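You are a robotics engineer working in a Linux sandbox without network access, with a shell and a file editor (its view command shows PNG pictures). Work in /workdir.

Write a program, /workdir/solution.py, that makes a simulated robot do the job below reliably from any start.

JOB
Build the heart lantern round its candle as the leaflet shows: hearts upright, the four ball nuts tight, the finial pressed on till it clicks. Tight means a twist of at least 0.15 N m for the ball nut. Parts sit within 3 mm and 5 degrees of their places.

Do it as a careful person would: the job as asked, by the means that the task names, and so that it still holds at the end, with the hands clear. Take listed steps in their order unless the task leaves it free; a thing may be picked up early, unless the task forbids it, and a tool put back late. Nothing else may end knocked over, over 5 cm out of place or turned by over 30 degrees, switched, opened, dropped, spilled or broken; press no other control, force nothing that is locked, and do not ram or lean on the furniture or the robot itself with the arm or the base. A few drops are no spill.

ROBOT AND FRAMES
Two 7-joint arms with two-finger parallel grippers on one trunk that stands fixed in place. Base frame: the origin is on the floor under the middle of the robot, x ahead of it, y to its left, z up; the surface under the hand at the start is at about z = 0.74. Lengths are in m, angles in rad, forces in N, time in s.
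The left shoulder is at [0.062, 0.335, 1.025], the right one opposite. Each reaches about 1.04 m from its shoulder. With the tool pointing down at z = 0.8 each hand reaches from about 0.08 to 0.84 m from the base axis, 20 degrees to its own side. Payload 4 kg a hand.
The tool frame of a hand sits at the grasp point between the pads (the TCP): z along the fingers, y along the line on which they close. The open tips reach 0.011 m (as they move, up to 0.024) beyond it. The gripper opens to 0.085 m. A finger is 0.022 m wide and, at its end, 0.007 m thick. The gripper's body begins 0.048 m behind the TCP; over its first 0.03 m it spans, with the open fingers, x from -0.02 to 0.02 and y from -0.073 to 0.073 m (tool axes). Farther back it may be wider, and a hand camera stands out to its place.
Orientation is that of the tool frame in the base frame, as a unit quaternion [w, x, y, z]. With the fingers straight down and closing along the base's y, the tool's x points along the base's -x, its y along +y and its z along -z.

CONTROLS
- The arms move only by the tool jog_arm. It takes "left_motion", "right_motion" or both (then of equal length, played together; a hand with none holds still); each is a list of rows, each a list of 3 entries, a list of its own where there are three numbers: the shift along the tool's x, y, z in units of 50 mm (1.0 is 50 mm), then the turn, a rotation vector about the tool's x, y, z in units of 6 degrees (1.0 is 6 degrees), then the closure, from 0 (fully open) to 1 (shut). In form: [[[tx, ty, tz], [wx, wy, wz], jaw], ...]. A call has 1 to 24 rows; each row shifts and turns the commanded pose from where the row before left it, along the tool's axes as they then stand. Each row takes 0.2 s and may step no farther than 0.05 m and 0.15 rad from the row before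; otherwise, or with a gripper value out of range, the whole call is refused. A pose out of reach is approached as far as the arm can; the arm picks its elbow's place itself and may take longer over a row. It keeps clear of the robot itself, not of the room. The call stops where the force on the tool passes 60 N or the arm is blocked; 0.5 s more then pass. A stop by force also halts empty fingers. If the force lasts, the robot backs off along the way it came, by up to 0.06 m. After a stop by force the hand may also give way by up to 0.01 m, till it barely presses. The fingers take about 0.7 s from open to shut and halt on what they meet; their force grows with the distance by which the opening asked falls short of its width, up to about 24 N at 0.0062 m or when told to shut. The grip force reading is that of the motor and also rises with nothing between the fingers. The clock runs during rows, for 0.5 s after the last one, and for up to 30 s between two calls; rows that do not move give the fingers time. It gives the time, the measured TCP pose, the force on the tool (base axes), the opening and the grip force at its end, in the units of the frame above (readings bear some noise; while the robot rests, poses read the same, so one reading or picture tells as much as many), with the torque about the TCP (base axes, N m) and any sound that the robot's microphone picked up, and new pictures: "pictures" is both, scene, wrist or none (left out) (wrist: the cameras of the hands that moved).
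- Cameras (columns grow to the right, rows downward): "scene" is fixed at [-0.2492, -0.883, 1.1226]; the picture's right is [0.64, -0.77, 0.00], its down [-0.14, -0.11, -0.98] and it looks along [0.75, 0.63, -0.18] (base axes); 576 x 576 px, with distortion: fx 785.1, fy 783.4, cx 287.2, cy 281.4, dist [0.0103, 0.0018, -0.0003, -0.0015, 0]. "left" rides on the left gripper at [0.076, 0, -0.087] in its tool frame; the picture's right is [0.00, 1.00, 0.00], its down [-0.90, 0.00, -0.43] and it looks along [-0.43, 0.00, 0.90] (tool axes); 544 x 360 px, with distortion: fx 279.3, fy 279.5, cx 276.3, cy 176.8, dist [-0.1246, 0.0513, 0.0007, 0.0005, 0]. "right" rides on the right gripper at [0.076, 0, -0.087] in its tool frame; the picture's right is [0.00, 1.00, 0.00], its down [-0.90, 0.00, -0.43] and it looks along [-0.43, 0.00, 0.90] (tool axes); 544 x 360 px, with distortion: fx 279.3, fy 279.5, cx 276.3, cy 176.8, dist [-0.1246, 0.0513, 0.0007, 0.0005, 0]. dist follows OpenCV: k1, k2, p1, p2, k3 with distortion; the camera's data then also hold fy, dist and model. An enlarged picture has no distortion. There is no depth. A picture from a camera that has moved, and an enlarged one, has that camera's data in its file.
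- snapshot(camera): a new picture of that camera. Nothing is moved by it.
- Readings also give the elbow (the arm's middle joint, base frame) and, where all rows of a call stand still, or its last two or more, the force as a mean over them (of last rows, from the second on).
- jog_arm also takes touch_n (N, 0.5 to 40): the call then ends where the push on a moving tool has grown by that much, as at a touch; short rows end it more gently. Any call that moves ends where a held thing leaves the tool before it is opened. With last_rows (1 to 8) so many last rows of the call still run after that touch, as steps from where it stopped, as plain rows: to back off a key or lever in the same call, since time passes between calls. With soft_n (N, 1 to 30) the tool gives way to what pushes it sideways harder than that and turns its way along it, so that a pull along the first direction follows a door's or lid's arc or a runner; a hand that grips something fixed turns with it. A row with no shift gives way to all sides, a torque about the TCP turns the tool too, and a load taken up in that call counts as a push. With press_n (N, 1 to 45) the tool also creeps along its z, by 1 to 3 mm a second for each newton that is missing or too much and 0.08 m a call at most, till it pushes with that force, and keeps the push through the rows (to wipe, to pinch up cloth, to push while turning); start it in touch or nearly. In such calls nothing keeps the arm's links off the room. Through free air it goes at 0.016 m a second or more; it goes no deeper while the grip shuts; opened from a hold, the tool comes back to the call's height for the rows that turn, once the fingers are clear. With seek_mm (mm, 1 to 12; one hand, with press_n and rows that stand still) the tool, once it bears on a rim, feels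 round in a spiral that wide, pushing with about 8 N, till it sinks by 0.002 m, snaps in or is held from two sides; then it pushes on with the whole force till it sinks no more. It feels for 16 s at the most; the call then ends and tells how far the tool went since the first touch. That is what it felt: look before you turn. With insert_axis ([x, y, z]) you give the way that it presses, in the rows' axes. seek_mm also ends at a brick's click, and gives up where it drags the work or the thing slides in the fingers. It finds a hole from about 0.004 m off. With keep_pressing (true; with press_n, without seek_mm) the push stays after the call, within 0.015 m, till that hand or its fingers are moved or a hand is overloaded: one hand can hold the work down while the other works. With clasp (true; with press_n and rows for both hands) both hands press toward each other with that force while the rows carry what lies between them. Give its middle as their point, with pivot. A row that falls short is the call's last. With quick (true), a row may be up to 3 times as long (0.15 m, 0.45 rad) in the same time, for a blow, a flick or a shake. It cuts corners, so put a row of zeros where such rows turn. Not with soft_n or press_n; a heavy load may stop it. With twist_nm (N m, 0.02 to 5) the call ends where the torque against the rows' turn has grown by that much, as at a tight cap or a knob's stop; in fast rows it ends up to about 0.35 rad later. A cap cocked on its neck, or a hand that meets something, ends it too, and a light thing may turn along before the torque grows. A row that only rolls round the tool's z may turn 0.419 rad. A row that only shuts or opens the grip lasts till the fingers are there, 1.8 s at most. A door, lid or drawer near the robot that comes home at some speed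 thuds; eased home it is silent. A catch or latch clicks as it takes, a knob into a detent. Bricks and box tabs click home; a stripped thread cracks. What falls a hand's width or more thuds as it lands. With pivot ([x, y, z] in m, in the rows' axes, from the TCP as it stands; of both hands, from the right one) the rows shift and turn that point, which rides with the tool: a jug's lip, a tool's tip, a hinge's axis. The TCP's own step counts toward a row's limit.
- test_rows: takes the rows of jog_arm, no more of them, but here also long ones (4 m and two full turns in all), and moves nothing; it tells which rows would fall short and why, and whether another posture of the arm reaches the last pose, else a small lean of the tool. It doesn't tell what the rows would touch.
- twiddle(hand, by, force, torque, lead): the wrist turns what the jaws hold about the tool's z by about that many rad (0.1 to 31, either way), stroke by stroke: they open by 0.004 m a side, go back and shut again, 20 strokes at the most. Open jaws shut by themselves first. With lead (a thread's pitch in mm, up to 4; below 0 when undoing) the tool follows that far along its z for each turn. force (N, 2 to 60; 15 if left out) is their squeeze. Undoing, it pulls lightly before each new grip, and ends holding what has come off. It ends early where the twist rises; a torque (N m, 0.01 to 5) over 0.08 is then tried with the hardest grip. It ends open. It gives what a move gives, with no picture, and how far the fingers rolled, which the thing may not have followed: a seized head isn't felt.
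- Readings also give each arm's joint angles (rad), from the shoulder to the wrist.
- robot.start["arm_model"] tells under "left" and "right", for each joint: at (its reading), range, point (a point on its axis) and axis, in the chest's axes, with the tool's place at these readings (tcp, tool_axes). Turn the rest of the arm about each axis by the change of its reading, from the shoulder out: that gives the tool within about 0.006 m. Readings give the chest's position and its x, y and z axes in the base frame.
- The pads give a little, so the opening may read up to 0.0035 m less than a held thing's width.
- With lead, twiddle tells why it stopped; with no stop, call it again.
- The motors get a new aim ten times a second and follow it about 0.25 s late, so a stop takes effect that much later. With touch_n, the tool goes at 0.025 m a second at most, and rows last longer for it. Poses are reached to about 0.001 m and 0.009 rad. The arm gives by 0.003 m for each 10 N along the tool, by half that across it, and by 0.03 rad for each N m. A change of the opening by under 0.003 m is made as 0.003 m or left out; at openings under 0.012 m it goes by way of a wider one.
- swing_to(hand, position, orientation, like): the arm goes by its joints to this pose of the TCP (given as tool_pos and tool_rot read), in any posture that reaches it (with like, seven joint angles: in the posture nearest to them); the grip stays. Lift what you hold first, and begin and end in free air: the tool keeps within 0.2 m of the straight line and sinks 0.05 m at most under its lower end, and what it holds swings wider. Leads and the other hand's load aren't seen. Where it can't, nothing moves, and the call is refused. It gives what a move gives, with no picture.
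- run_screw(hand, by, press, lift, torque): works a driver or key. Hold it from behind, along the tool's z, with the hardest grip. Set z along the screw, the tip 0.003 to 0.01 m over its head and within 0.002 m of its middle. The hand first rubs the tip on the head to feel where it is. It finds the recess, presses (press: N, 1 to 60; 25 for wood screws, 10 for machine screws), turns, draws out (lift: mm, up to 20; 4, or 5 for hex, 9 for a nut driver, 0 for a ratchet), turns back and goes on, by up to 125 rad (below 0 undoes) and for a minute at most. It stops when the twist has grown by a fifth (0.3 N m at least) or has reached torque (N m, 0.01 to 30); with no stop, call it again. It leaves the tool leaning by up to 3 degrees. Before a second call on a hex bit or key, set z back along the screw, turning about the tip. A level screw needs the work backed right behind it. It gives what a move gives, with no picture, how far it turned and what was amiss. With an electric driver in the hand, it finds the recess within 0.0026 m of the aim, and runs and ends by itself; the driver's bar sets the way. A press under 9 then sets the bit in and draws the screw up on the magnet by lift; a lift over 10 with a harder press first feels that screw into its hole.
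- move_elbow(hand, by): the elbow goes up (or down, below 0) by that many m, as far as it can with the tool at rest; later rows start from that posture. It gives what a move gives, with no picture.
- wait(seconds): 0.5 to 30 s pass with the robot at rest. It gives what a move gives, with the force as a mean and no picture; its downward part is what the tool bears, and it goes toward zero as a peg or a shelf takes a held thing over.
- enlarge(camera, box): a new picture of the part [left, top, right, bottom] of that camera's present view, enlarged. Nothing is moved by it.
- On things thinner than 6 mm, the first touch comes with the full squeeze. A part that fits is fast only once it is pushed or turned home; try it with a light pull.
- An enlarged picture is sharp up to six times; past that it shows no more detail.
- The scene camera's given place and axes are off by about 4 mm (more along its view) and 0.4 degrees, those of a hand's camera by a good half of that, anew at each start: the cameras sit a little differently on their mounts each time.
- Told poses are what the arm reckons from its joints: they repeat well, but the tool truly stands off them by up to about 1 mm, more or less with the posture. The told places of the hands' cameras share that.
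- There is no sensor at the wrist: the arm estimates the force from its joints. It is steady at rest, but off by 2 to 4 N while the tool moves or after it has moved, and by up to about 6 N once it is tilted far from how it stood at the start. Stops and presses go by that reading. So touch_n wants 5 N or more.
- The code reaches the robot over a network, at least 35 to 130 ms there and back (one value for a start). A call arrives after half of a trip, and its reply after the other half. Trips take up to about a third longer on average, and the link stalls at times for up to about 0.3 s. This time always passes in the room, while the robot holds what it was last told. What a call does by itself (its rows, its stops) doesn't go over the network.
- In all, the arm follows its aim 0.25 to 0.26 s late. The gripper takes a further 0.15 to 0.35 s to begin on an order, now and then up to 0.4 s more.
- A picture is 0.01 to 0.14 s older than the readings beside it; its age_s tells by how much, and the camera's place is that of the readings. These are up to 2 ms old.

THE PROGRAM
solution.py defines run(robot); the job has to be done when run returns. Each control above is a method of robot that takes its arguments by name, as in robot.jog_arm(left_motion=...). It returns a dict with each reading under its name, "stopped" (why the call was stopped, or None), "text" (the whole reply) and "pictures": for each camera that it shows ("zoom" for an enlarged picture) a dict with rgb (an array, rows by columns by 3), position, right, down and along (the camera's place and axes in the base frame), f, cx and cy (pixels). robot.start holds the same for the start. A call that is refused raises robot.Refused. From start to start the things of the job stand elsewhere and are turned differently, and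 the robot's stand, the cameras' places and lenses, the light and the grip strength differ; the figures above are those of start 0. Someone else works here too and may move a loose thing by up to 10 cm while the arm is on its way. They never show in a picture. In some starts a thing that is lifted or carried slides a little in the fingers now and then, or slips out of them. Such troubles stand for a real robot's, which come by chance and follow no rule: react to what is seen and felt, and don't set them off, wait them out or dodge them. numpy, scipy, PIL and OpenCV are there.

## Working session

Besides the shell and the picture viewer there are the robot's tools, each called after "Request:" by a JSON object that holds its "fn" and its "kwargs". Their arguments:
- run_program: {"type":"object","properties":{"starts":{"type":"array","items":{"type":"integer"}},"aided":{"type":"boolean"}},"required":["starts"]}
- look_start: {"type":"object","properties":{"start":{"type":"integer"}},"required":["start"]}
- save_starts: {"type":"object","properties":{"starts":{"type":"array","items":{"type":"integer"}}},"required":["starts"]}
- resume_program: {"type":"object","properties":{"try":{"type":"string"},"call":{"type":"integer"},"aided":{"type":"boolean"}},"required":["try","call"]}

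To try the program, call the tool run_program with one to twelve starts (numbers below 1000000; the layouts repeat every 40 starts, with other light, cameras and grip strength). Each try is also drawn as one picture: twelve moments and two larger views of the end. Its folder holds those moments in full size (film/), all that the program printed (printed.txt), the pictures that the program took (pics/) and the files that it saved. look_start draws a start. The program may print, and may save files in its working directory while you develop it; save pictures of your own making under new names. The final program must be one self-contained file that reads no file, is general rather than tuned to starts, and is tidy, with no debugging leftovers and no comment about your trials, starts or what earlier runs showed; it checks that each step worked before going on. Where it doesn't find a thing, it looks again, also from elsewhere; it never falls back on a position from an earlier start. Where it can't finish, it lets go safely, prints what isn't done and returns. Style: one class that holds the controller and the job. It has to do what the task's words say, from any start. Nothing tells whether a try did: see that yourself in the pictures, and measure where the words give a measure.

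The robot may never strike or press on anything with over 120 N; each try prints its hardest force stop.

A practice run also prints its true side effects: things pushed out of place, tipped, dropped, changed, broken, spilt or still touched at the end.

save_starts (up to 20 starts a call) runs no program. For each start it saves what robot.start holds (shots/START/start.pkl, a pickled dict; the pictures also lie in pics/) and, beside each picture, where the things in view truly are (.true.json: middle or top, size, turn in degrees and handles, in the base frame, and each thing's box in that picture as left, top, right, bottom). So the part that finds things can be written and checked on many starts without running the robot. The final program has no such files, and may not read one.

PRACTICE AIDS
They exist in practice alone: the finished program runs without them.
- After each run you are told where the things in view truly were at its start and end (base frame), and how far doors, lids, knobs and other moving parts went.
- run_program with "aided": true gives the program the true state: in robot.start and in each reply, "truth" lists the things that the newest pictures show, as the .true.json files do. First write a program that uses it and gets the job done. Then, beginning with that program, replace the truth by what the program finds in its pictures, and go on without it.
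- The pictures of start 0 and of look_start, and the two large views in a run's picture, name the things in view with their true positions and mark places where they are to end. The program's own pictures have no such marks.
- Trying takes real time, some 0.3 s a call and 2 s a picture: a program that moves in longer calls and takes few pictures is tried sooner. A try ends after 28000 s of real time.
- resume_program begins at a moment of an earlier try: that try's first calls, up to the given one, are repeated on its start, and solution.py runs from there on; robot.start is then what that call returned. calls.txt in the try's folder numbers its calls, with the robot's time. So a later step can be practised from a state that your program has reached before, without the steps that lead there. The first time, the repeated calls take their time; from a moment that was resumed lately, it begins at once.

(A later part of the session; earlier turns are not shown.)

Request:
{"fn": "run_program", "kwargs": {"starts": [160,167,169,170,172,173,174,175,176,177,178,179]}}

```text
start 160: the program ran to its end; ended at 711 s after 442 calls; force stops 0; side effects: none; picture: runs/037_start160/film.png
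truly, at the start (base frame, m): lantern base middle [0.653, -0.018, 0.749], turned 92.0 degrees; corner post middle [0.776, 0.36, 0.821], turned -103.0 degrees; red heart panel middle [0.773, -0.225, 0.807], turned -86.0 degrees; corner post middle [0.762, 0.303, 0.821], turned -103.0 degrees; pink heart panel middle [0.781, -0.353, 0.807], turned -86.0 degrees; corner post middle [0.749, 0.247, 0.821], turned -103.0 degrees; red heart panel middle [0.726, -0.357, 0.807], turned -86.0 degrees; corner post middle [0.736, 0.19, 0.821], turned -103.0 degrees; pink heart panel middle [0.718, -0.229, 0.807], turned -86.0 degrees; gold candle cup middle [0.663, 0.297, 0.769], turned -103.0 degrees; battery pillar candle middle [0.733, 0.109, 0.784], turned 85.0 degrees; lantern roof middle [0.59, -0.301, 0.787], turned -86.0 degrees; ball nut middle [0.668, 0.399, 0.766], turned 154.0 degrees; ball nut middle [0.533, 0.002, 0.751], turned 50.0 degrees; ball nut middle [0.654, 0.163, 0.751], turned 180.0 degrees; ball nut middle [0.8, 0.398, 0.751], turned -169.0 degrees
truly, at the end (base frame, m): lantern base middle [0.527, 0.0, 0.749], turned 90.0 degrees; corner post middle [0.472, 0.054, 0.824], turned 90.0 degrees; red heart panel middle [0.773, -0.225, 0.807], turned -86.0 degrees; corner post middle [0.582, 0.055, 0.824], turned 0.0 degrees; pink heart panel middle [0.781, -0.353, 0.807], turned -86.0 degrees; corner post middle [0.582, -0.055, 0.824], turned -90.0 degrees; red heart panel middle [0.726, -0.356, 0.807], turned -86.0 degrees; corner post middle [0.472, -0.056, 0.824], turned -180.0 degrees; pink heart panel middle [0.718, -0.229, 0.807], turned -86.0 degrees; gold candle cup middle [0.528, -0.001, 0.759], turned -164.0 degrees; battery pillar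 candle middle [0.528, -0.001, 0.793], turned 85.0 degrees; lantern roof middle [0.59, -0.301, 0.787], turned -86.0 degrees; ball nut middle [0.668, 0.399, 0.766], turned 154.0 degrees; ball nut middle [0.579, 0.36, 0.766], turned 80.0 degrees; ball nut middle [0.654, 0.163, 0.751], turned 180.0 degrees; ball nut middle [0.8, 0.398, 0.751], turned -169.0 degrees
  fit6 spot #75 (558.7,95.3,747.0) y-26.4 t87.7 d [0. 0. 0.] q0.00
  TROUBLE #75 the finial isn't where it was | put_aside>shift>take>grasp>spot
  RECOVERED finial #76-99 (558.7,93.6,747.0) y-38.4 t87.7 -> (633.3,98.9,747.7) y-27.5 t87.7
  #271 t425 r  (725.6,-357.5,1005.1) y-87.0 t1.1 F [0.3, 0.3, 1.5] Mz -0.07 w0.0 q0.3,-1.4  STOP 4: the held thing left the tool 
  TROUBLE #271 the red panel slipped from the fingers | carry>settle>travel>follow>check_hold
  #273 t429 r  (726.2,-357.6,1062.7) y-86.8 t3.5 F [2.4, -0.9, 0.9] Mz -0.13 w0.0 q-1.0,-1.5   {'right hand out of reach, approached as far as the arm can': 'row 2 (row 2: joint 4 at its end (1 is at the shoulder); short by 0.013 m and 0.017 rad)'}
  fit41 confirm #291 (725.2,-356.3,764.0) y93.4 t0.0 d [-1.  -0.6 -1.2] q0.35
  fit43 sight #317 (723.0,-353.3,769.7) y-88.1 t16.3 d [ 1.2  2.2 -4.4] q0.15
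  fit44 sight #317 (724.3,-356.1,768.4) y-86.7 t2.3 d [-3.4 -1.3 -4.5] q0.40
  fit46 sight #344 (716.4,-390.7,873.3) y127.1 t57.5 d [0.3 5.3 2.9] q0.05
  fit47 sight #344 (729.6,-392.3,896.2) y-88.1 t25.1 d [3.7 8.8 1. ] q0.24
  fit48 sight #362 (717.5,-351.3,772.8) y-80.9 t18.0 d [-4.   5.2  0.2] q0.14
  fit49 sight #362 (725.2,-356.3,769.5) y-86.6 t0.2 d [-2.8 -0.5 -3. ] q0.43
  fit50 sight #380 (722.5,-354.4,764.5) y-85.6 t15.5 d [ 1.2  3.3 -9.3] q0.11
  fit51 sight #380 (725.0,-356.6,772.3) y93.1 t0.3 d [-3.1 -0.4 -1.3] q0.46
  TROUBLE #435 the red panel wasn't found again | regroup>regroup>_recover>recover>hunt
GAVE UP in red panel 1
== CKPT trouble call 438 t 701.1 real 1229
== CKPT end call 442 t 711.2 real 1237

start 167: the program ran to its end; ended at 451 s after 287 calls; force stops 0; side effects: none; picture: runs/037_start167/film.png
truly, at the start (base frame, m): lantern base middle [0.645, 0.076, 0.749], turned -1.0 degrees; corner post middle [0.726, 0.449, 0.821], turned -89.0 degrees; red heart panel middle [0.738, -0.191, 0.807], turned -91.0 degrees; corner post middle [0.727, 0.391, 0.821], turned -89.0 degrees; pink heart panel middle [0.735, -0.319, 0.807], turned -91.0 degrees; corner post middle [0.728, 0.333, 0.821], turned -89.0 degrees; red heart panel middle [0.68, -0.317, 0.807], turned -91.0 degrees; corner post middle [0.729, 0.275, 0.821], turned -89.0 degrees; pink heart panel middle [0.683, -0.189, 0.807], turned -91.0 degrees; gold candle cup middle [0.633, 0.36, 0.769], turned -89.0 degrees; battery pillar candle middle [0.631, 0.44, 0.799], turned -89.0 degrees; lantern roof middle [0.549, -0.25, 0.787], turned -91.0 degrees; ball nut middle [0.56, 0.509, 0.751], turned -13.0 degrees; ball nut middle [0.494, 0.376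, 0.766], turned -33.0 degrees; ball nut middle [0.577, 0.436, 0.766], turned 143.0 degrees; ball nut middle [0.45, 0.305, 0.751], turned 74.0 degrees
truly, at the end (base frame, m): lantern base middle [0.497, 0.003, 0.749], turned 2.0 degrees; corner post middle [0.44, 0.055, 0.824], turned 93.0 degrees; red heart panel middle [0.738, -0.191, 0.807], turned -91.0 degrees; corner post middle [0.55, 0.06, 0.824], turned 0.0 degrees; pink heart panel middle [0.734, -0.319, 0.807], turned -91.0 degrees; corner post middle [0.529, 0.042, 0.767], turned -144.0 degrees; red heart panel middle [0.679, -0.317, 0.807], turned -92.0 degrees; corner post middle [0.452, -0.046, 0.829], turned -178.0 degrees; pink heart panel middle [0.683, -0.189, 0.807], turned -91.0 degrees; gold candle cup middle [0.498, 0.002, 0.759], turned -167.0 degrees; battery pillar candle middle [0.497, 0.002, 0.793], turned -136.0 degrees; lantern roof middle [0.549, -0.25, 0.787], turned -91.0 degrees; ball nut middle [0.56, 0.509, 0.751], turned -13.0 degrees; ball nut middle [0.494, 0.376, 0.766], turned -33.0 degrees; ball nut middle [0.577, 0.436, 0.766], turned 143.0 degrees; ball nut middle [0.45, 0.305, 0.751], turned 74.0 degrees
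  fit39 spot #218 (550.3,-52.9,746.0) y88.7 t0.0 d [ 0.8 -0.1  0. ] q0.22
  TROUBLE #218 the post isn't where it was | attempt>advance>fit_panel>find_grooves>spot
  RECOVERED base #219-233 (497.2,1.8,740.0) y2.5 t0.0 -> (495.3,3.5,740.4) y2.4 t0.0
  fit41 confirm #247 (560.4,-53.4,732.7) y89.2 t0.0 d [ 0.8 -0.3 -1.7] q0.22
  RECOVERED post #219-270 (554.5,-50.8,822.5) y92.5 t0.0 -> (528.5,41.6,766.9) y-142.6 t90.0
  TROUBLE #270 there is no room or reach to take the post | turn_over>stage>shift>take>grasp
  TROUBLE #271 there is no room or reach to take the post | turn_over>stage>shift>take>grasp
  TROUBLE #272 there is no room or reach to take the post | turn_over>stage>shift>take>grasp
  TROUBLE #273 there is no room or reach to take the post | turn_over>stage>shift>take>grasp
  TROUBLE #274 there is no room or reach to take the post | turn_over>stage>shift>take>grasp
GAVE UP in post 2
== CKPT trouble call 277 t 423.8 real 830
== CKPT end call 287 t 451.2 real 859

start 169: the program ran to its end; ended at 2093 s after 939 calls; force stops 0; side effects: lantern finial is still touched; post board is still touched; picture: runs/037_start169/film.png
truly, at the start (base frame, m): lantern base middle [0.551, -0.117, 0.749], turned 104.0 degrees; corner post middle [0.645, 0.287, 0.821], turned -90.0 degrees; red heart panel middle [0.691, -0.359, 0.807], turned -91.0 degrees; corner post middle [0.645, 0.229, 0.821], turned -90.0 degrees; pink heart panel middle [0.688, -0.487, 0.807], turned -91.0 degrees; corner post middle [0.645, 0.171, 0.821], turned -90.0 degrees; red heart panel middle [0.633, -0.486, 0.807], turned -91.0 degrees; corner post middle [0.645, 0.113, 0.821], turned -90.0 degrees; pink heart panel middle [0.636, -0.358, 0.807], turned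 -91.0 degrees; gold candle cup middle [0.55, 0.2, 0.769], turned -90.0 degrees; battery pillar candle middle [0.429, 0.033, 0.784], turned 157.0 degrees; lantern roof middle [0.502, -0.419, 0.787], turned -91.0 degrees; ball nut middle [0.727, 0.12, 0.751], turned 64.0 degrees; ball nut middle [0.579, 0.346, 0.751], turned -128.0 degrees; ball nut middle [0.671, 0.059, 0.751], turned -44.0 degrees; ball nut middle [0.386, 0.179, 0.751], turned 60.0 degrees
truly, at the end (base frame, m): lantern base middle [0.499, 0.007, 0.749], turned 92.0 degrees; corner post middle [0.441, 0.059, 0.825], turned 90.0 degrees; red heart panel middle [0.444, 0.005, 0.822], turned 93.0 degrees; corner post middle [0.552, 0.064, 0.824], turned -1.0 degrees; pink heart panel middle [0.496, 0.062, 0.822], turned -177.0 degrees; corner post middle [0.556, -0.045, 0.824], turned -91.0 degrees; red heart panel middle [0.554, 0.009, 0.822], turned 93.0 degrees; corner post middle [0.446, -0.05, 0.825], turned 179.0 degrees; pink heart panel middle [0.502, -0.048, 0.822], turned 3.0 degrees; gold candle cup middle [0.499, 0.006, 0.759], turned -90.0 degrees; battery pillar candle middle [0.498, 0.005, 0.793], turned 164.0 degrees; lantern roof middle [0.498, 0.007, 0.905], turned -87.0 degrees; ball nut middle [0.552, 0.064, 0.907], turned 106.0 degrees; ball nut middle [0.441, 0.059, 0.907], turned -138.0 degrees; ball nut middle [0.446, -0.05, 0.907], turned 90.0 degrees; ball nut middle [0.556, -0.045, 0.907], turned 120.0 degrees
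  EXAMINE #445 (726.4,120.2,751.3) y-175.8 t54.4 tilt 126
  TROUBLE #558 a nut couldn't be set on its stud | stretch>attempt>advance>fit_nut>set_on_stud
  TROUBLE #799 the finial didn't go into its seat | stretch>attempt>advance>fit_finial>insert
  TROUBLE #824 the finial didn't go into its seat | stretch>attempt>advance>fit_finial>insert
  TROUBLE #849 the finial didn't go into its seat | stretch>attempt>advance>fit_finial>insert
  TROUBLE #874 the finial didn't go into its seat | stretch>attempt>advance>fit_finial>insert
  TROUBLE #899 the finial didn't go into its seat | stretch>attempt>advance>fit_finial>insert
  TROUBLE #924 the finial didn't go into its seat | stretch>attempt>advance>fit_finial>insert
GAVE UP in the finial
== CKPT trouble call 927 t 2071.4 real 5832
  TROUBLE #931 the right hand didn't get to its place | withdraw>set_down>carry>settle>travel
  TROUBLE #935 the right hand didn't get to its place | withdraw>set_down>carry>settle>travel
  TROUBLE #939 the right hand didn't get to its place | withdraw>set_down>carry>settle>travel
  TROUBLE #939 dev cap | _run_code><module>>run>attempt>regroup
== CKPT end call 939 t 2093.1 real 5877

start 170: the program ran to its end; ended at 1694 s after 943 calls; force stops 0; side effects: none; picture: runs/037_start170/film.png
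truly, at the start (base frame, m): lantern base middle [0.67, -0.092, 0.749], turned 94.0 degrees; corner post middle [0.717, 0.356, 0.821], turned -94.0 degrees; red heart panel middle [0.783, -0.323, 0.807], turned -90.0 degrees; corner post middle [0.713, 0.298, 0.821], turned -94.0 degrees; pink heart panel middle [0.783, -0.451, 0.807], turned -90.0 degrees; corner post middle [0.709, 0.241, 0.821], turned -94.0 degrees; red heart panel middle [0.728, -0.451, 0.807], turned -90.0 degrees; corner post middle [0.704, 0.183, 0.821], turned -94.0 degrees; pink heart panel middle [0.728, -0.323, 0.807], turned -90.0 degrees; gold candle cup middle [0.616, 0.277, 0.769], turned -94.0 degrees; battery pillar candle middle [0.622, 0.356, 0.799], turned -94.0 degrees; lantern roof middle [0.596, -0.386, 0.787], turned -90.0 degrees; ball nut middle [0.512, 0.03, 0.751], turned 121.0 degrees; ball nut middle [0.746, 0.112, 0.751], turned -149.0 degrees; ball nut middle [0.806, 0.354, 0.751], turned -107.0 degrees; ball nut middle [0.506, 0.429, 0.751], turned 88.0 degrees
truly, at the end (base frame, m): lantern base middle [0.548, 0.049, 0.749], turned 105.0 degrees; corner post middle [0.481, 0.088, 0.825], turned 105.0 degrees; red heart panel middle [0.496, 0.035, 0.822], turned -75.0 degrees; pink heart panel middle [0.534, 0.102, 0.822], turned -165.0 degrees; corner post middle [0.616, 0.01, 0.824], turned -78.0 degrees; red heart panel middle [0.602, 0.063, 0.822], turned 105.0 degrees; corner post middle [0.509, -0.018, 0.824], turned -168.0 degrees; pink heart panel middle [0.562, -0.004, 0.822], turned 15.0 degrees; battery pillar candle middle [0.548, 0.048, 0.793], turned -111.0 degrees; lantern roof middle [0.548, 0.049, 0.905], turned -75.0 degrees; ball nut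 middle [0.616, 0.01, 0.907], turned -108.0 degrees; ball nut middle [0.509, -0.018, 0.907], turned -19.0 degrees; ball nut middle [0.806, 0.354, 0.751], turned -107.0 degrees; ball nut middle [0.575, 0.302, 0.765], turned -107.0 degrees; panel board middle [0.652, -0.386, 0.755], turned -90.0 degrees; post board middle [0.611, 0.277, 0.747], turned -94.0 degrees
  SIGHT #258 red panel [-0.4  0.  12.5] 0.3deg q0.98
  SIGHT #304 pink panel [-1.  -0.1  7. ] 0.4deg q0.94
  EXAMINE #459 (505.1,428.1,751.3) y88.6 t61.1 tilt 119
  TROUBLE #571 a nut couldn't be set on its stud | stretch>attempt>advance>fit_nut>set_on_stud
  TROUBLE #659 a nut couldn't be set on its stud | stretch>attempt>advance>fit_nut>set_on_stud
  #694 t1339 l  (643.6,334.7,976.3) y-0.0 t0.3 F [-1.2, 2.2, 0.3] Mz -0.03 w0.0 q-0.4,-0.1  STOP 7: the held thing left the tool {'heard': 'thud'}
  TROUBLE #694 the nut slipped from the fingers | carry>settle>travel>follow>check_hold
  RECOVERED nut #695-716 (643.5,334.9,958.0) y-0.1 t0.4 -> (639.8,345.8,766.6) y0.0 t0.0
  EXAMINE #737 (639.9,345.8,766.3) y-79.5 t68.3 tilt 112
  #754 t1424 l  (638.9,328.5,841.7) y-91.5 t43.5 F [-1.3, 0.1, -1.3] Mz -0.11 w0.0 q-0.1,0.4  STOP 1: the held thing left the tool 
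  TROUBLE #754 the nut slipped from the fingers | carry>settle>travel>follow>check_hold
  RECOVERED nut #755-778 (647.5,341.3,827.8) y-110.4 t22.5 -> (606.1,249.9,766.1) y0.0 t0.0
  EXAMINE #798 (606.1,250.2,766.3) y-53.6 t58.2 tilt 122
  #827 t1533 l  (653.1,319.8,904.2) y-71.0 t45.0 F [-0.4, 1.1, -1.4] Mz -0.23 w0.0 q0.1,0.4  STOP 6: the held thing left the tool 
  TROUBLE #827 the nut slipped from the fingers | carry>settle>travel>follow>check_hold
  RECOVERED nut #828-851 (660.9,333.3,888.3) y-103.4 t39.8 -> (701.2,291.4,766.6) y0.0 t0.0
  EXAMINE #870 (701.1,291.3,766.3) y143.4 t29.4 tilt 151
  EXAMINE #906 (648.3,337.6,766.3) y178.4 t64.2 tilt 116
  #935 t1686 l  (680.6,303.2,901.5) y11.9 t50.2 F [-0.7, 1.7, -0.6] Mz -0.26 w0.0 q0.5,-0.9  STOP 3: the held thing left the tool {'heard': 'thud'}
  TROUBLE #935 the nut slipped from the fingers | carry>settle>travel>follow>check_hold
GAVE UP in nut 3
== CKPT trouble call 938 t 1686.1 real 3701
== CKPT end call 943 t 1693.7 real 3713

start 172: the program ran to its end; ended at 2133 s after 977 calls; force stops 0; side effects: none; picture: runs/037_start172/film.png
truly, at the start (base frame, m): lantern base middle [0.588, -0.039, 0.749], turned -47.0 degrees; corner post middle [0.645, 0.394, 0.821], turned -86.0 degrees; red heart panel middle [0.658, -0.242, 0.807], turned -83.0 degrees; corner post middle [0.649, 0.336, 0.821], turned -86.0 degrees; pink heart panel middle [0.674, -0.369, 0.807], turned -83.0 degrees; corner post middle [0.652, 0.278, 0.821], turned -86.0 degrees; red heart panel middle [0.62, -0.376, 0.807], turned -83.0 degrees; corner post middle [0.656, 0.221, 0.821], turned -86.0 degrees; pink heart panel middle [0.603, -0.249, 0.807], turned -83.0 degrees; gold candle cup middle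 [0.556, 0.301, 0.769], turned -86.0 degrees; battery pillar candle middle [0.551, 0.381, 0.799], turned -86.0 degrees; lantern roof middle [0.48, -0.329, 0.787], turned -83.0 degrees; ball nut middle [0.563, 0.46, 0.751], turned -168.0 degrees; ball nut middle [0.455, 0.264, 0.766], turned -134.0 degrees; ball nut middle [0.695, 0.437, 0.751], turned 164.0 degrees; ball nut middle [0.47, 0.126, 0.751], turned 104.0 degrees
truly, at the end (base frame, m): lantern base middle [0.515, 0.059, 0.749], turned -75.0 degrees; corner post middle [0.448, 0.098, 0.824], turned 101.0 degrees; red heart panel middle [0.462, 0.044, 0.822], turned -75.0 degrees; pink heart panel middle [0.501, 0.112, 0.822], turned -164.0 degrees; corner post middle [0.583, 0.02, 0.824], turned -79.0 degrees; red heart panel middle [0.568, 0.073, 0.822], turned 106.0 degrees; corner post middle [0.476, -0.008, 0.824], turned -169.0 degrees; pink heart panel middle [0.53, 0.006, 0.822], turned 15.0 degrees; lantern roof middle [0.515, 0.059, 0.905], turned -75.0 degrees; ball nut middle [0.554, 0.126, 0.907], turned -116.0 degrees; ball nut middle [0.476, -0.008, 0.907], turned -68.0 degrees; ball nut middle [0.448, 0.098, 0.907], turned -171.0 degrees; ball nut middle [0.583, 0.02, 0.907], turned -156.0 degrees; heart finial middle [0.515, 0.059, 0.936], turned 103.0 degrees; panel board middle [0.542, -0.321, 0.755], turned -83.0 degrees; post board middle [0.551, 0.301, 0.747], turned -86.0 degrees
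  fit73 spot #339 (454.6,264.0,764.0) y0.0 t0.0 d [0. 0. 0.] q0.00
  TROUBLE #339 the nut isn't where it was | advance>fit_nut>take>grasp>spot
  RECOVERED nut #340-361 (454.6,264.0,764.0) y0.0 t0.0 -> (514.0,220.0,766.0) y0.0 t0.0
  TROUBLE #540 a nut couldn't be set on its stud | stretch>attempt>advance>fit_nut>set_on_stud
  TROUBLE #625 a nut couldn't be set on its stud | stretch>attempt>advance>fit_nut>set_on_stud
  TROUBLE #707 a nut couldn't be set on its stud | stretch>attempt>advance>fit_nut>set_on_stud
  #972 t2124 r  (513.8,60.1,954.7) y105.7 t1.6 F [-3.1, -2.9, 16.3] Mz -0.15 w13.6 q-0.2,1.1 {'press_n': 18}  {'heard': 'snap'}
DONE
== CKPT end call 977 t 2133.4 real 6083

start 173: the program ran to its end; ended at 1367 s after 732 calls; force stops 7, the hardest at 94 N; side effects: lantern roof is still touched; lantern nut is still touched; picture: runs/037_start173/film.png
truly, at the start (base frame, m): lantern base middle [0.695, -0.097, 0.749], turned 11.0 degrees; corner post middle [0.745, 0.337, 0.821], turned -90.0 degrees; red heart panel middle [0.758, -0.307, 0.807], turned -84.0 degrees; corner post middle [0.745, 0.279, 0.821], turned -90.0 degrees; pink heart panel middle [0.772, -0.434, 0.807], turned -84.0 degrees; corner post middle [0.745, 0.221, 0.821], turned -90.0 degrees; red heart panel middle [0.717, -0.44, 0.807], turned -84.0 degrees; corner post middle [0.745, 0.163, 0.821], turned -90.0 degrees; pink heart panel middle [0.703, -0.313, 0.807], turned -84.0 degrees; gold candle cup middle [0.65, 0.25, 0.769], turned -90.0 degrees; battery pillar candle middle [0.65, 0.33, 0.799], turned -90.0 degrees; lantern roof middle [0.579, -0.391, 0.787], turned -84.0 degrees; ball nut middle [0.707, 0.227, 0.766], turned -153.0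 degrees; ball nut middle [0.681, 0.404, 0.751], turned 176.0 degrees; ball nut middle [0.528, -0.12, 0.751], turned -147.0 degrees; ball nut middle [0.807, 0.161, 0.751], turned -117.0 degrees
truly, at the end (base frame, m): lantern base middle [0.585, 0.125, 0.76], turned 13.0 degrees; corner post middle [0.518, 0.156, 0.84], turned 103.0 degrees; red heart panel middle [0.563, 0.111, 0.835], turned 134.0 degrees; corner post middle [0.655, 0.222, 0.833], turned -4.0 degrees; pink heart panel middle [0.56, 0.263, 0.764], turned -168.0 degrees; corner post middle [0.699, 0.115, 0.832], turned -66.0 degrees; red heart panel middle [0.67, 0.167, 0.82], turned 119.0 degrees; corner post middle [0.601, 0.07, 0.84], turned -154.0 degrees; pink heart panel middle [0.65, 0.092, 0.831], turned 24.0 degrees; gold candle cup middle [0.586, 0.125, 0.77], turned -91.0 degrees; battery pillar candle middle [0.587, 0.12, 0.804], turned -130.0 degrees; lantern roof middle [0.633, 0.144, 0.917], turned -65.0 degrees; ball nut middle [0.705, 0.116, 0.914], turned -35.0 degrees; ball nut middle [0.681, 0.404, 0.751], turned 176.0 degrees; ball nut middle [0.607, 0.071, 0.922], turned 9.0 degrees; ball nut middle [0.66, 0.216, 0.92], turned -143.0 degrees
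  SIGHT #303 pink panel [ 0.3 -0.1  7.1] 0.2deg q0.94
  TROUBLE #523 a nut couldn't be set on its stud | stretch>attempt>advance>fit_nut>set_on_stud
  TROUBLE #607 a nut couldn't be set on its stud | stretch>attempt>advance>fit_nut>set_on_stud
  TROUBLE #707 a nut couldn't be set on its stud | stretch>attempt>advance>fit_nut>set_on_stud
  #712 t1351 l  (659.4,219.3,930.0) y-15.6 t2.8 F [2.4, 0.9, 3.6] Mz 0.0 w23.2 q-0.1,0.1  STOP 7: the force on the tool passed its limit at 92 N (the readings are from after the stop) 
  TROUBLE #712 the left hand was stopped on its way | regroup>set_down>carry>settle>travel
  #715 t1354 l  (657.8,218.0,929.9) y-15.6 t2.6 F [0.5, 2.1, 5.7] Mz 0.04 w23.2 q-0.1,0.1  STOP 5: the force on the tool passed its limit at 91 N (the readings are from after the stop) 
  TROUBLE #715 the left hand was stopped on its way | regroup>set_down>carry>settle>travel
  #718 t1356 l  (656.7,218.3,930.0) y-15.8 t2.0 F [1.1, 1.0, 6.6] Mz -0.17 w23.2 q-0.0,0.1  STOP 5: the force on the tool passed its limit at 84 N (the readings are from after the stop) 
  TROUBLE #718 the left hand was stopped on its way | regroup>set_down>carry>settle>travel
GAVE UP in nut 3
== CKPT trouble call 721 t 1356.1 real 3488
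  #723 t1359 l  (656.9,217.8,930.0) y-15.7 t2.3 F [1.2, 0.4, 6.7] Mz 0.06 w23.2 q-0.1,0.1  STOP 5: the force on the tool passed its limit at 87 N (the readings are from after the stop) 
  TROUBLE #723 the left hand was stopped on its way | withdraw>set_down>carry>settle>travel
  #726 t1361 l  (656.3,217.9,929.9) y-16.0 t1.9 F [2.1, 0.3, 7.5] Mz -0.13 w23.2 q-0.1,0.1  STOP 5: the force on the tool passed its limit at 71 N (the readings are from after the stop) 
  TROUBLE #726 the left hand was stopped on its way | regroup>set_down>carry>settle>travel
  #729 t1364 l  (657.1,218.4,929.8) y-15.6 t2.5 F [-1.0, 1.3, 7.6] Mz 0.01 w23.2 q-0.1,0.1  STOP 5: the force on the tool passed its limit at 94 N (the readings are from after the stop) 
  TROUBLE #729 the left hand was stopped on its way | regroup>set_down>carry>settle>travel
  #732 t1367 l  (655.0,218.6,929.8) y-15.7 t1.5 F [0.2, -0.4, 8.6] Mz -0.17 w23.2 q-0.1,0.1  STOP 5: the force on the tool passed its limit at 87 N (the readings are from after the stop) 
  TROUBLE #732 the left hand was stopped on its way | regroup>set_down>carry>settle>travel
  TROUBLE #732 dev cap | _run_code><module>>run>attempt>regroup
== CKPT end call 732 t 1366.6 real 3600

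start 174: the program ran to its end; ended at 1936 s after 709 calls; force stops 0; side effects: none; picture: runs/037_start174/film.png
truly, at the start (base frame, m): lantern base middle [0.698, 0.018, 0.749], turned -109.0 degrees; corner post middle [0.745, 0.437, 0.821], turned -90.0 degrees; red heart panel middle [0.746, -0.165, 0.807], turned -79.0 degrees; corner post middle [0.745, 0.379, 0.821], turned -90.0 degrees; pink heart panel middle [0.77, -0.291, 0.807], turned -79.0 degrees; corner post middle [0.745, 0.321, 0.821], turned -90.0 degrees; red heart panel middle [0.716, -0.301, 0.807], turned -79.0 degrees; corner post middle [0.745, 0.263, 0.821], turned -90.0 degrees; pink heart panel middle [0.692, -0.176, 0.807], turned -79.0 degrees; gold candle cup middle [0.65, 0.35, 0.769], turned -90.0 degrees; battery pillar candle middle [0.65, 0.43, 0.799], turned -90.0 degrees; lantern roof middle [0.575, -0.264, 0.787], turned -79.0 degrees; ball nut middle [0.664, 0.163, 0.751], turned -175.0 degrees; ball nut middle [0.542, 0.501, 0.751], turned 155.0 degrees; ball nut middle [0.481, 0.465, 0.751], turned 79.0 degrees; ball nut middle [0.46, 0.139, 0.751], turned 165.0 degrees
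truly, at the end (base frame, m): lantern base middle [0.53, 0.005, 0.749], turned -92.0 degrees; corner post middle [0.477, 0.062, 0.824], turned 85.0 degrees; corner post middle [0.587, 0.059, 0.824], turned -4.0 degrees; pink heart panel middle [0.532, 0.06, 0.822], turned 179.0 degrees; corner post middle [0.583, -0.051, 0.824], turned -95.0 degrees; corner post middle [0.474, -0.048, 0.824], turned 176.0 degrees; pink heart panel middle [0.529, -0.05, 0.822], turned -1.0 degrees; gold candle cup middle [0.53, 0.005, 0.759], turned 180.0 degrees; battery pillar candle middle [0.53, 0.005, 0.793], turned -120.0 degrees; lantern roof middle [0.53, 0.006, 0.905], turned -92.0 degrees; ball nut middle [0.474, -0.049, 0.907], turned -110.0 degrees; ball nut middle [0.477, 0.062, 0.907], turned 151.0 degrees; ball nut middle [0.587, 0.059, 0.907], turned 149.0 degrees; ball nut middle [0.583, -0.051, 0.907], turned -113.0 degrees; heart finial middle [0.53, 0.006, 0.936], turned 86.0 degrees; post board middle [0.645, 0.35, 0.747], turned -90.0 degrees
  fit74 spot #328 (663.7,165.4,749.0) y0.0 t0.0 d [0. 0. 0.] q0.00
  TROUBLE #328 the nut isn't where it was | put_aside>shift>take>grasp>spot
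  RECOVERED nut #329-351 (663.2,162.2,749.0) y0.0 t0.0 -> (704.6,112.7,750.3) y0.0 t0.0
  #693 t1909 r  (528.2,4.8,958.1) y88.7 t1.2 F [0.7, -3.3, -1.3] Mz -0.02 w13.7 q-0.1,0.9 {'touch_n': 6} STOP 5: touch {'heard': 'snap'}
  TROUBLE #702 the finial didn't click | run>stretch>attempt>advance>fit_finial
GAVE UP in the finial
== CKPT trouble call 705 t 1928.8 real 5966
== CKPT end call 709 t 1936.2 real 5971

start 175: the program ran to its end; ended at 1946 s after 1057 calls; force stops 0; side effects: none; picture: runs/037_start175/film.png
truly, at the start (base frame, m): lantern base middle [0.568, -0.031, 0.749], turned -11.0 degrees; corner post middle [0.731, 0.362, 0.821], turned -93.0 degrees; red heart panel middle [0.715, -0.252, 0.807], turned -84.0 degrees; corner post middle [0.727, 0.304, 0.821], turned -93.0 degrees; pink heart panel middle [0.729, -0.379, 0.807], turned -84.0 degrees; corner post middle [0.724, 0.246, 0.821], turned -93.0 degrees; red heart panel middle [0.674, -0.385, 0.807], turned -84.0 degrees; corner post middle [0.72, 0.188, 0.821], turned -93.0 degrees; pink heart panel middle [0.66, -0.258, 0.807], turned -84.0 degrees; gold candle cup middle [0.631, 0.281, 0.769], turned -93.0 degrees; battery pillar candle middle [0.635, 0.361, 0.799], turned -93.0 degrees; lantern roof middle [0.536, -0.336, 0.787], turned -84.0 degrees; ball nut middle [0.688, 0.434, 0.751], turned -110.0 degrees; ball nut middle [0.41, 0.363, 0.751], turned -154.0 degrees; ball nut middle [0.687, 0.341, 0.766], turned -154.0 degrees; ball nut middle [0.477, 0.096, 0.751], turned 168.0 degrees
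truly, at the end (base frame, m): lantern base middle [0.497, 0.071, 0.749], turned 16.0 degrees; corner post middle [0.429, 0.108, 0.825], turned 106.0 degrees; red heart panel middle [0.444, 0.056, 0.822], turned -73.0 degrees; corner post middle [0.535, 0.138, 0.826], turned 12.0 degrees; pink heart panel middle [0.481, 0.123, 0.822], turned -164.0 degrees; corner post middle [0.565, 0.032, 0.825], turned -77.0 degrees; red heart panel middle [0.549, 0.085, 0.822], turned 106.0 degrees; corner post middle [0.459, 0.002, 0.825], turned -167.0 degrees; pink heart panel middle [0.512, 0.017, 0.822], turned 17.0 degrees; gold candle cup middle [0.498, 0.071, 0.759], turned -74.0 degrees; battery pillar candle middle [0.498, 0.071, 0.793], turned -108.0 degrees; lantern roof middle [0.497, 0.07, 0.906], turned -74.0 degrees; ball nut middle [0.564, 0.032, 0.907], turned -48.0 degrees; ball nut middle [0.534, 0.137, 0.908], turned -73.0 degrees; ball nut middle [0.459, 0.002, 0.907], turned -69.0 degrees; heart finial middle [0.738, -0.113, 0.747], turned -80.0 degrees
  TROUBLE #490 a nut couldn't be set on its stud | stretch>attempt>advance>fit_nut>set_on_stud
  #526 t1116 l  (578.9,122.3,977.4) y38.3 t0.2 F [-0.6, 4.1, 1.0] Mz -0.09 w0.0 q0.1,-1.0  STOP 7: the held thing left the tool {'heard': 'thud'}
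  TROUBLE #526 the nut slipped from the fingers | carry>settle>travel>follow>check_hold
  RECOVERED nut #527-548 (578.5,123.1,958.0) y38.4 t0.0 -> (651.4,95.4,752.1) y0.0 t0.0
  EXAMINE #580 (536.5,270.6,766.3) y101.5 t14.4 tilt 166
  EXAMINE #620 (529.6,262.4,766.3) y124.0 t56.6 tilt 123
  TROUBLE #738 a nut couldn't be set on its stud | stretch>attempt>advance>fit_nut>set_on_stud
  TROUBLE #822 a nut couldn't be set on its stud | stretch>attempt>advance>fit_nut>set_on_stud
  fit223 spot #925 (518.8,68.5,888.0) y12.2 t0.0 d [ 0.1 -0.3  0. ] q0.45
  TROUBLE #925 the roof isn't where it was | attempt>advance>fit_nut>set_on_stud>spot
  fit224 confirm #944 (512.1,76.1,889.1) y16.4 t0.0 d [-0.9  0.3 -0.9] q0.36
  TROUBLE #1050 the roof wasn't found again | regroup>regroup>_recover>recover>hunt
GAVE UP in nut 4
== CKPT trouble call 1053 t 1939.8 real 4815
== CKPT end call 1057 t 1945.6 real 4823

start 176: the program ran to its end; ended at 1943 s after 850 calls; force stops 0; side effects: none; picture: runs/037_start176/film.png
truly, at the start (base frame, m): lantern base middle [0.673, 0.062, 0.749], turned -93.0 degrees; corner post middle [0.745, 0.487, 0.821], turned -90.0 degrees; red heart panel middle [0.77, -0.114, 0.807], turned -85.0 degrees; corner post middle [0.745, 0.429, 0.821], turned -90.0 degrees; pink heart panel middle [0.781, -0.241, 0.807], turned -85.0 degrees; corner post middle [0.745, 0.371, 0.821], turned -90.0 degrees; red heart panel middle [0.726, -0.246, 0.807], turned -85.0 degrees; corner post middle [0.745, 0.313, 0.821], turned -90.0 degrees; pink heart panel middle [0.715, -0.118, 0.807], turned -85.0 degrees; gold candle cup middle [0.65, 0.4, 0.769], turned -90.0 degrees; battery pillar candle middle [0.827, 0.471, 0.784], turned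 3.0 degrees; lantern roof middle [0.589, -0.194, 0.787], turned -85.0 degrees; ball nut middle [0.471, 0.447, 0.751], turned -5.0 degrees; ball nut middle [0.599, 0.308, 0.766], turned -80.0 degrees; ball nut middle [0.691, 0.286, 0.766], turned 36.0 degrees; ball nut middle [0.751, 0.568, 0.751], turned 136.0 degrees
truly, at the end (base frame, m): lantern base middle [0.502, 0.058, 0.749], turned -91.0 degrees; corner post middle [0.448, 0.114, 0.824], turned 85.0 degrees; red heart panel middle [0.447, 0.059, 0.822], turned -90.0 degrees; corner post middle [0.558, 0.112, 0.824], turned -4.0 degrees; pink heart panel middle [0.503, 0.114, 0.822], turned 180.0 degrees; corner post middle [0.556, 0.002, 0.824], turned -95.0 degrees; corner post middle [0.446, 0.005, 0.824], turned 176.0 degrees; pink heart panel middle [0.502, 0.004, 0.822], turned -1.0 degrees; battery pillar candle middle [0.502, 0.059, 0.793], turned -57.0 degrees; lantern roof middle [0.502, 0.059, 0.905], turned -91.0 degrees; ball nut middle [0.558, 0.112, 0.907], turned 49.0 degrees; ball nut middle [0.446, 0.005, 0.907], turned -20.0 degrees; ball nut middle [0.556, 0.002, 0.907], turned 91.0 degrees; ball nut middle [0.448, 0.114, 0.907], turned 131.0 degrees; heart finial middle [0.502, 0.059, 0.936], turned 87.0 degrees; post board middle [0.645, 0.4, 0.747], turned -90.0 degrees
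  fit118 spot #510 (529.5,34.2,888.0) y-2.3 t0.0 d [-0.1 -0.3  0. ] q0.49
  fit132 spot #538 (522.7,40.2,888.0) y-1.9 t0.0 d [1.  0.1 0. ] q0.49
  TROUBLE #540 a nut couldn't be set on its stud | stretch>attempt>advance>fit_nut>set_on_stud
  TROUBLE #628 a nut couldn't be set on its stud | stretch>attempt>advance>fit_nut>set_on_stud
  #845 t1935 r  (502.6,61.3,952.9) y89.1 t0.7 F [-2.9, -1.7, 22.2] Mz -0.02 w13.7 q-0.1,0.8 {'press_n': 26}  {'heard': 'snap'}
DONE
== CKPT end call 850 t 1943.3 real 5549

start 177: the program ran to its end; ended at 1294 s after 769 calls; force stops 0; side effects: none; picture: runs/037_start177/film.png
truly, at the start (base frame, m): lantern base middle [0.653, -0.038, 0.749], turned 54.0 degrees; corner post middle [0.695, 0.337, 0.821], turned -90.0 degrees; red heart panel middle [0.714, -0.288, 0.807], turned -86.0 degrees; corner post middle [0.695, 0.279, 0.821], turned -90.0 degrees; pink heart panel middle [0.723, -0.415, 0.807], turned -86.0 degrees; corner post middle [0.695, 0.221, 0.821], turned -90.0 degrees; red heart panel middle [0.668, -0.419, 0.807], turned -86.0 degrees; corner post middle [0.695, 0.163, 0.821], turned -90.0 degrees; pink heart panel middle [0.66, -0.291, 0.807], turned -86.0 degrees; gold candle cup middle [0.6, 0.25, 0.769], turned -90.0 degrees; battery pillar candle middle [0.6, 0.33, 0.799], turned -90.0 degrees; lantern roof middle [0.532, -0.363, 0.787], turned -86.0 degrees; ball nut middle [0.515, 0.07, 0.751], turned -155.0 degrees; ball nut middle [0.75, 0.388, 0.751], turned -41.0 degrees; ball nut middle [0.468, 0.246, 0.766], turned 2.0 degrees; ball nut middle [0.467, 0.394, 0.751], turned -148.0 degrees
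truly, at the end (base frame, m): lantern base middle [0.491, -0.009, 0.749], turned 90.0 degrees; corner post middle [0.436, 0.046, 0.824], turned 90.0 degrees; red heart panel middle [0.437, -0.009, 0.822], turned -90.0 degrees; corner post middle [0.547, 0.046, 0.824], turned 0.0 degrees; pink heart panel middle [0.491, 0.046, 0.822], turned -180.0 degrees; corner post middle [0.546, -0.065, 0.824], turned -90.0 degrees; red heart panel middle [0.547, -0.009, 0.822], turned 90.0 degrees; corner post middle [0.436, -0.064, 0.824], turned 176.0 degrees; pink heart panel middle [0.492, -0.064, 0.822], turned 0.0 degrees; gold candle cup middle [0.491, -0.009, 0.759], turned -89.0 degrees; battery pillar candle middle [0.49, -0.009, 0.793], turned -119.0 degrees; lantern roof middle [0.491, -0.009, 0.905], turned -90.0 degrees; ball nut middle [0.436, -0.064, 0.907], turned -59.0 degrees; ball nut middle [0.75, 0.388, 0.751], turned -41.0 degrees; ball nut middle [0.468, 0.246, 0.766], turned 2.0 degrees; ball nut middle [0.467, 0.394, 0.751], turned -148.0 degrees
  TROUBLE #346 a nut isn't where it was | advance>fit_nut>stand_up>examine>examine
  RECOVERED nut #347-372 (527.8,181.5,764.0) y15.0 t0.0 -> (528.0,179.7,766.2) y0.0 t0.0
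  TROUBLE #392 a nut isn't where it was | advance>fit_nut>stand_up>examine>examine
  RECOVERED nut #393-417 (526.8,180.8,766.2) y0.0 t0.0 -> (528.0,179.9,765.3) y0.0 t0.0
  TROUBLE #438 a nut isn't where it was | advance>fit_nut>stand_up>examine>examine
  RECOVERED nut #439-463 (527.6,181.1,765.3) y0.0 t0.0 -> (528.2,179.6,766.1) y0.0 t0.0
  TROUBLE #483 a nut isn't where it was | advance>fit_nut>stand_up>examine>examine
  RECOVERED nut #484-508 (526.9,181.0,766.1) y0.0 t0.0 -> (527.9,179.8,766.0) y0.0 t0.0
  TROUBLE #528 a nut isn't where it was | advance>fit_nut>stand_up>examine>examine
  RECOVERED nut #529-553 (526.9,180.8,766.0) y0.0 t0.0 -> (527.9,179.8,765.4) y0.0 t0.0
  TROUBLE #622 a nut isn't where it was | advance>fit_nut>stand_up>examine>examine
  RECOVERED nut #623-647 (468.0,246.9,764.0) y0.0 t0.0 -> (468.4,245.0,766.3) y0.0 t0.0
  TROUBLE #668 a nut isn't where it was | advance>fit_nut>stand_up>examine>examine
  RECOVERED nut #669-693 (467.6,245.8,766.3) y0.0 t0.0 -> (468.4,245.0,766.4) y0.0 t0.0
  TROUBLE #712 a nut isn't where it was | advance>fit_nut>stand_up>examine>examine
  RECOVERED nut #713-739 (467.6,246.3,766.4) y0.0 t0.0 -> (468.7,245.1,766.1) y0.0 t0.0
  TROUBLE #760 a nut isn't where it was | advance>fit_nut>stand_up>examine>examine
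  TROUBLE #760 dev cap | <module>>run>stretch>attempt>regroup
GAVE UP in nut 2
== CKPT trouble call 763 t 1283.7 real 2478
== CKPT end call 769 t 1293.8 real 2489

start 178: the program ran to its end; ended at 1134 s after 527 calls; force stops 0; side effects: none; picture: runs/037_start178/film.png
truly, at the start (base frame, m): lantern base middle [0.576, -0.009, 0.749], turned 96.0 degrees; corner post middle [0.617, 0.493, 0.821], turned -84.0 degrees; red heart panel middle [0.682, -0.228, 0.807], turned -97.0 degrees; corner post middle [0.623, 0.436, 0.821], turned -84.0 degrees; pink heart panel middle [0.667, -0.355, 0.807], turned -97.0 degrees; corner post middle [0.629, 0.378, 0.821], turned -84.0 degrees; red heart panel middle [0.612, -0.348, 0.807], turned -97.0 degrees; corner post middle [0.635, 0.32, 0.821], turned -84.0 degrees; pink heart panel middle [0.628, -0.221, 0.807], turned -97.0 degrees; gold candle cup middle [0.531, 0.397, 0.769], turned -84.0 degrees; battery pillar candle middle [0.401, 0.171, 0.784], turned 29.0 degrees; lantern roof middle [0.489, -0.269, 0.787], turned -97.0 degrees; ball nut middle [0.37, 0.417, 0.751], turned 128.0 degrees; ball nut middle [0.469, 0.458, 0.766], turned 168.0 degrees; ball nut middle [0.536, 0.177, 0.751], turned -47.0 degrees; ball nut middle [0.479, 0.344, 0.766], turned 177.0 degrees
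truly, at the end (base frame, m): lantern base middle [0.502, -0.001, 0.749], turned 90.0 degrees; corner post middle [0.446, 0.054, 0.824], turned 90.0 degrees; red heart panel middle [0.447, -0.001, 0.822], turned -89.0 degrees; corner post middle [0.556, 0.054, 0.824], turned 2.0 degrees; pink heart panel middle [0.501, 0.054, 0.822], turned -180.0 degrees; corner post middle [0.557, -0.056, 0.824], turned -94.0 degrees; red heart panel middle [0.557, 0.0, 0.822], turned -90.0 degrees; corner post middle [0.447, -0.056, 0.824], turned 177.0 degrees; pink heart panel middle [0.502, -0.056, 0.822], turned 1.0 degrees; gold candle cup middle [0.502, -0.002, 0.759], turned -174.0 degrees; battery pillar candle middle [0.502, -0.001, 0.793], turned 30.0 degrees; lantern roof middle [0.501, -0.001, 0.905], turned -90.0 degrees; ball nut middle [0.37, 0.417, 0.751], turned 128.0 degrees; ball nut middle [0.469, 0.458, 0.766], turned 168.0 degrees; ball nut middle [0.447, -0.056, 0.907], turned 53.0 degrees; ball nut middle [0.557, -0.056, 0.907], turned -96.0 degrees
  TROUBLE #404 there is no room or reach to take the nut | attempt>advance>fit_nut>take>grasp
  TROUBLE #426 there is no room or reach to take the nut | attempt>advance>fit_nut>take>grasp
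  TROUBLE #449 there is no room or reach to take the nut | attempt>advance>fit_nut>take>grasp
  TROUBLE #472 there is no room or reach to take the nut | attempt>advance>fit_nut>take>grasp
  TROUBLE #495 there is no room or reach to take the nut | attempt>advance>fit_nut>take>grasp
  TROUBLE #518 there is no room or reach to take the nut | attempt>advance>fit_nut>take>grasp
GAVE UP in nut 3
== CKPT trouble call 521 t 1123.2 real 2629
== CKPT end call 527 t 1134.5 real 2642

start 179: the program ran to its end; ended at 2096 s after 919 calls; force stops 0; side effects: none; picture: runs/037_start179/film.png
truly, at the start (base frame, m): lantern base middle [0.598, -0.151, 0.749], turned 107.0 degrees; corner post middle [0.679, 0.327, 0.821], turned -92.0 degrees; red heart panel middle [0.712, -0.342, 0.807], turned -79.0 degrees; corner post middle [0.677, 0.269, 0.821], turned -92.0 degrees; pink heart panel middle [0.736, -0.468, 0.807], turned -79.0 degrees; corner post middle [0.676, 0.211, 0.821], turned -92.0 degrees; red heart panel middle [0.682, -0.478, 0.807], turned -79.0 degrees; corner post middle [0.674, 0.153, 0.821], turned -92.0 degrees; pink heart panel middle [0.658, -0.352, 0.807], turned -79.0 degrees; gold candle cup middle [0.581, 0.243, 0.769], turned -92.0 degrees; battery pillar candle middle [0.511, 0.006, 0.784], turned -160.0 degrees; lantern roof middle [0.54, -0.44, 0.787], turned -79.0 degrees; ball nut middle [0.408, 0.278, 0.751], turned -2.0 degrees; ball nut middle [0.588, 0.002, 0.751], turned -40.0 degrees; ball nut middle [0.435, 0.101, 0.751], turned 134.0 degrees; ball nut middle [0.636, 0.37, 0.751], turned -48.0 degrees
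truly, at the end (base frame, m): lantern base middle [0.512, 0.032, 0.749], turned 95.0 degrees; corner post middle [0.452, 0.081, 0.824], turned 92.0 degrees; red heart panel middle [0.457, 0.026, 0.822], turned 96.0 degrees; corner post middle [0.561, 0.092, 0.824], turned 2.0 degrees; pink heart panel middle [0.507, 0.086, 0.822], turned -174.0 degrees; corner post middle [0.572, -0.018, 0.824], turned -88.0 degrees; red heart panel middle [0.566, 0.036, 0.822], turned 96.0 degrees; corner post middle [0.462, -0.028, 0.824], turned -178.0 degrees; pink heart panel middle [0.517, -0.023, 0.822], turned 6.0 degrees; gold candle cup middle [0.511, 0.031, 0.759], turned -86.0 degrees; lantern roof middle [0.512, 0.032, 0.905], turned -85.0 degrees; ball nut middle [0.561, 0.092, 0.907], turned 73.0 degrees; ball nut middle [0.572, -0.018, 0.907], turned 31.0 degrees; ball nut middle [0.462, -0.028, 0.907], turned -105.0 degrees; ball nut middle [0.452, 0.081, 0.907], turned -82.0 degrees; heart finial middle [0.512, 0.032, 0.936], turned -85.0 degrees
  TROUBLE #505 a nut couldn't be set on its stud | stretch>attempt>advance>fit_nut>set_on_stud
  TROUBLE #590 a nut couldn't be set on its stud | stretch>attempt>advance>fit_nut>set_on_stud
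  TROUBLE #669 there is no room or reach to take the nut | attempt>advance>fit_nut>take>grasp
  #817 t1935 l  (731.6,-93.7,768.2) y-176.4 t23.9 F [0.3, -0.4, -2.4] Mz -0.17 w0.0 q-0.4,2.1  STOP 1: the held thing left the tool 
  fit187 spot #826 (734.0,-93.7,747.0) y-86.5 t87.7 d [0. 0. 0.] q0.00
  TROUBLE #826 the finial isn't where it was | stage>shift>take>grasp>spot
  RECOVERED finial #827-847 (734.0,-93.7,747.0) y-86.5 t87.7 -> (778.3,-135.6,747.8) y80.5 t87.7
  #914 t2087 r  (512.0,33.6,952.8) y94.9 t0.7 F [-3.7, -3.1, 15.2] Mz 0.13 w13.5 q-0.1,0.9 {'press_n': 18}  {'heard': 'snap'}
DONE
== CKPT end call 919 t 2095.5 real 5809
```

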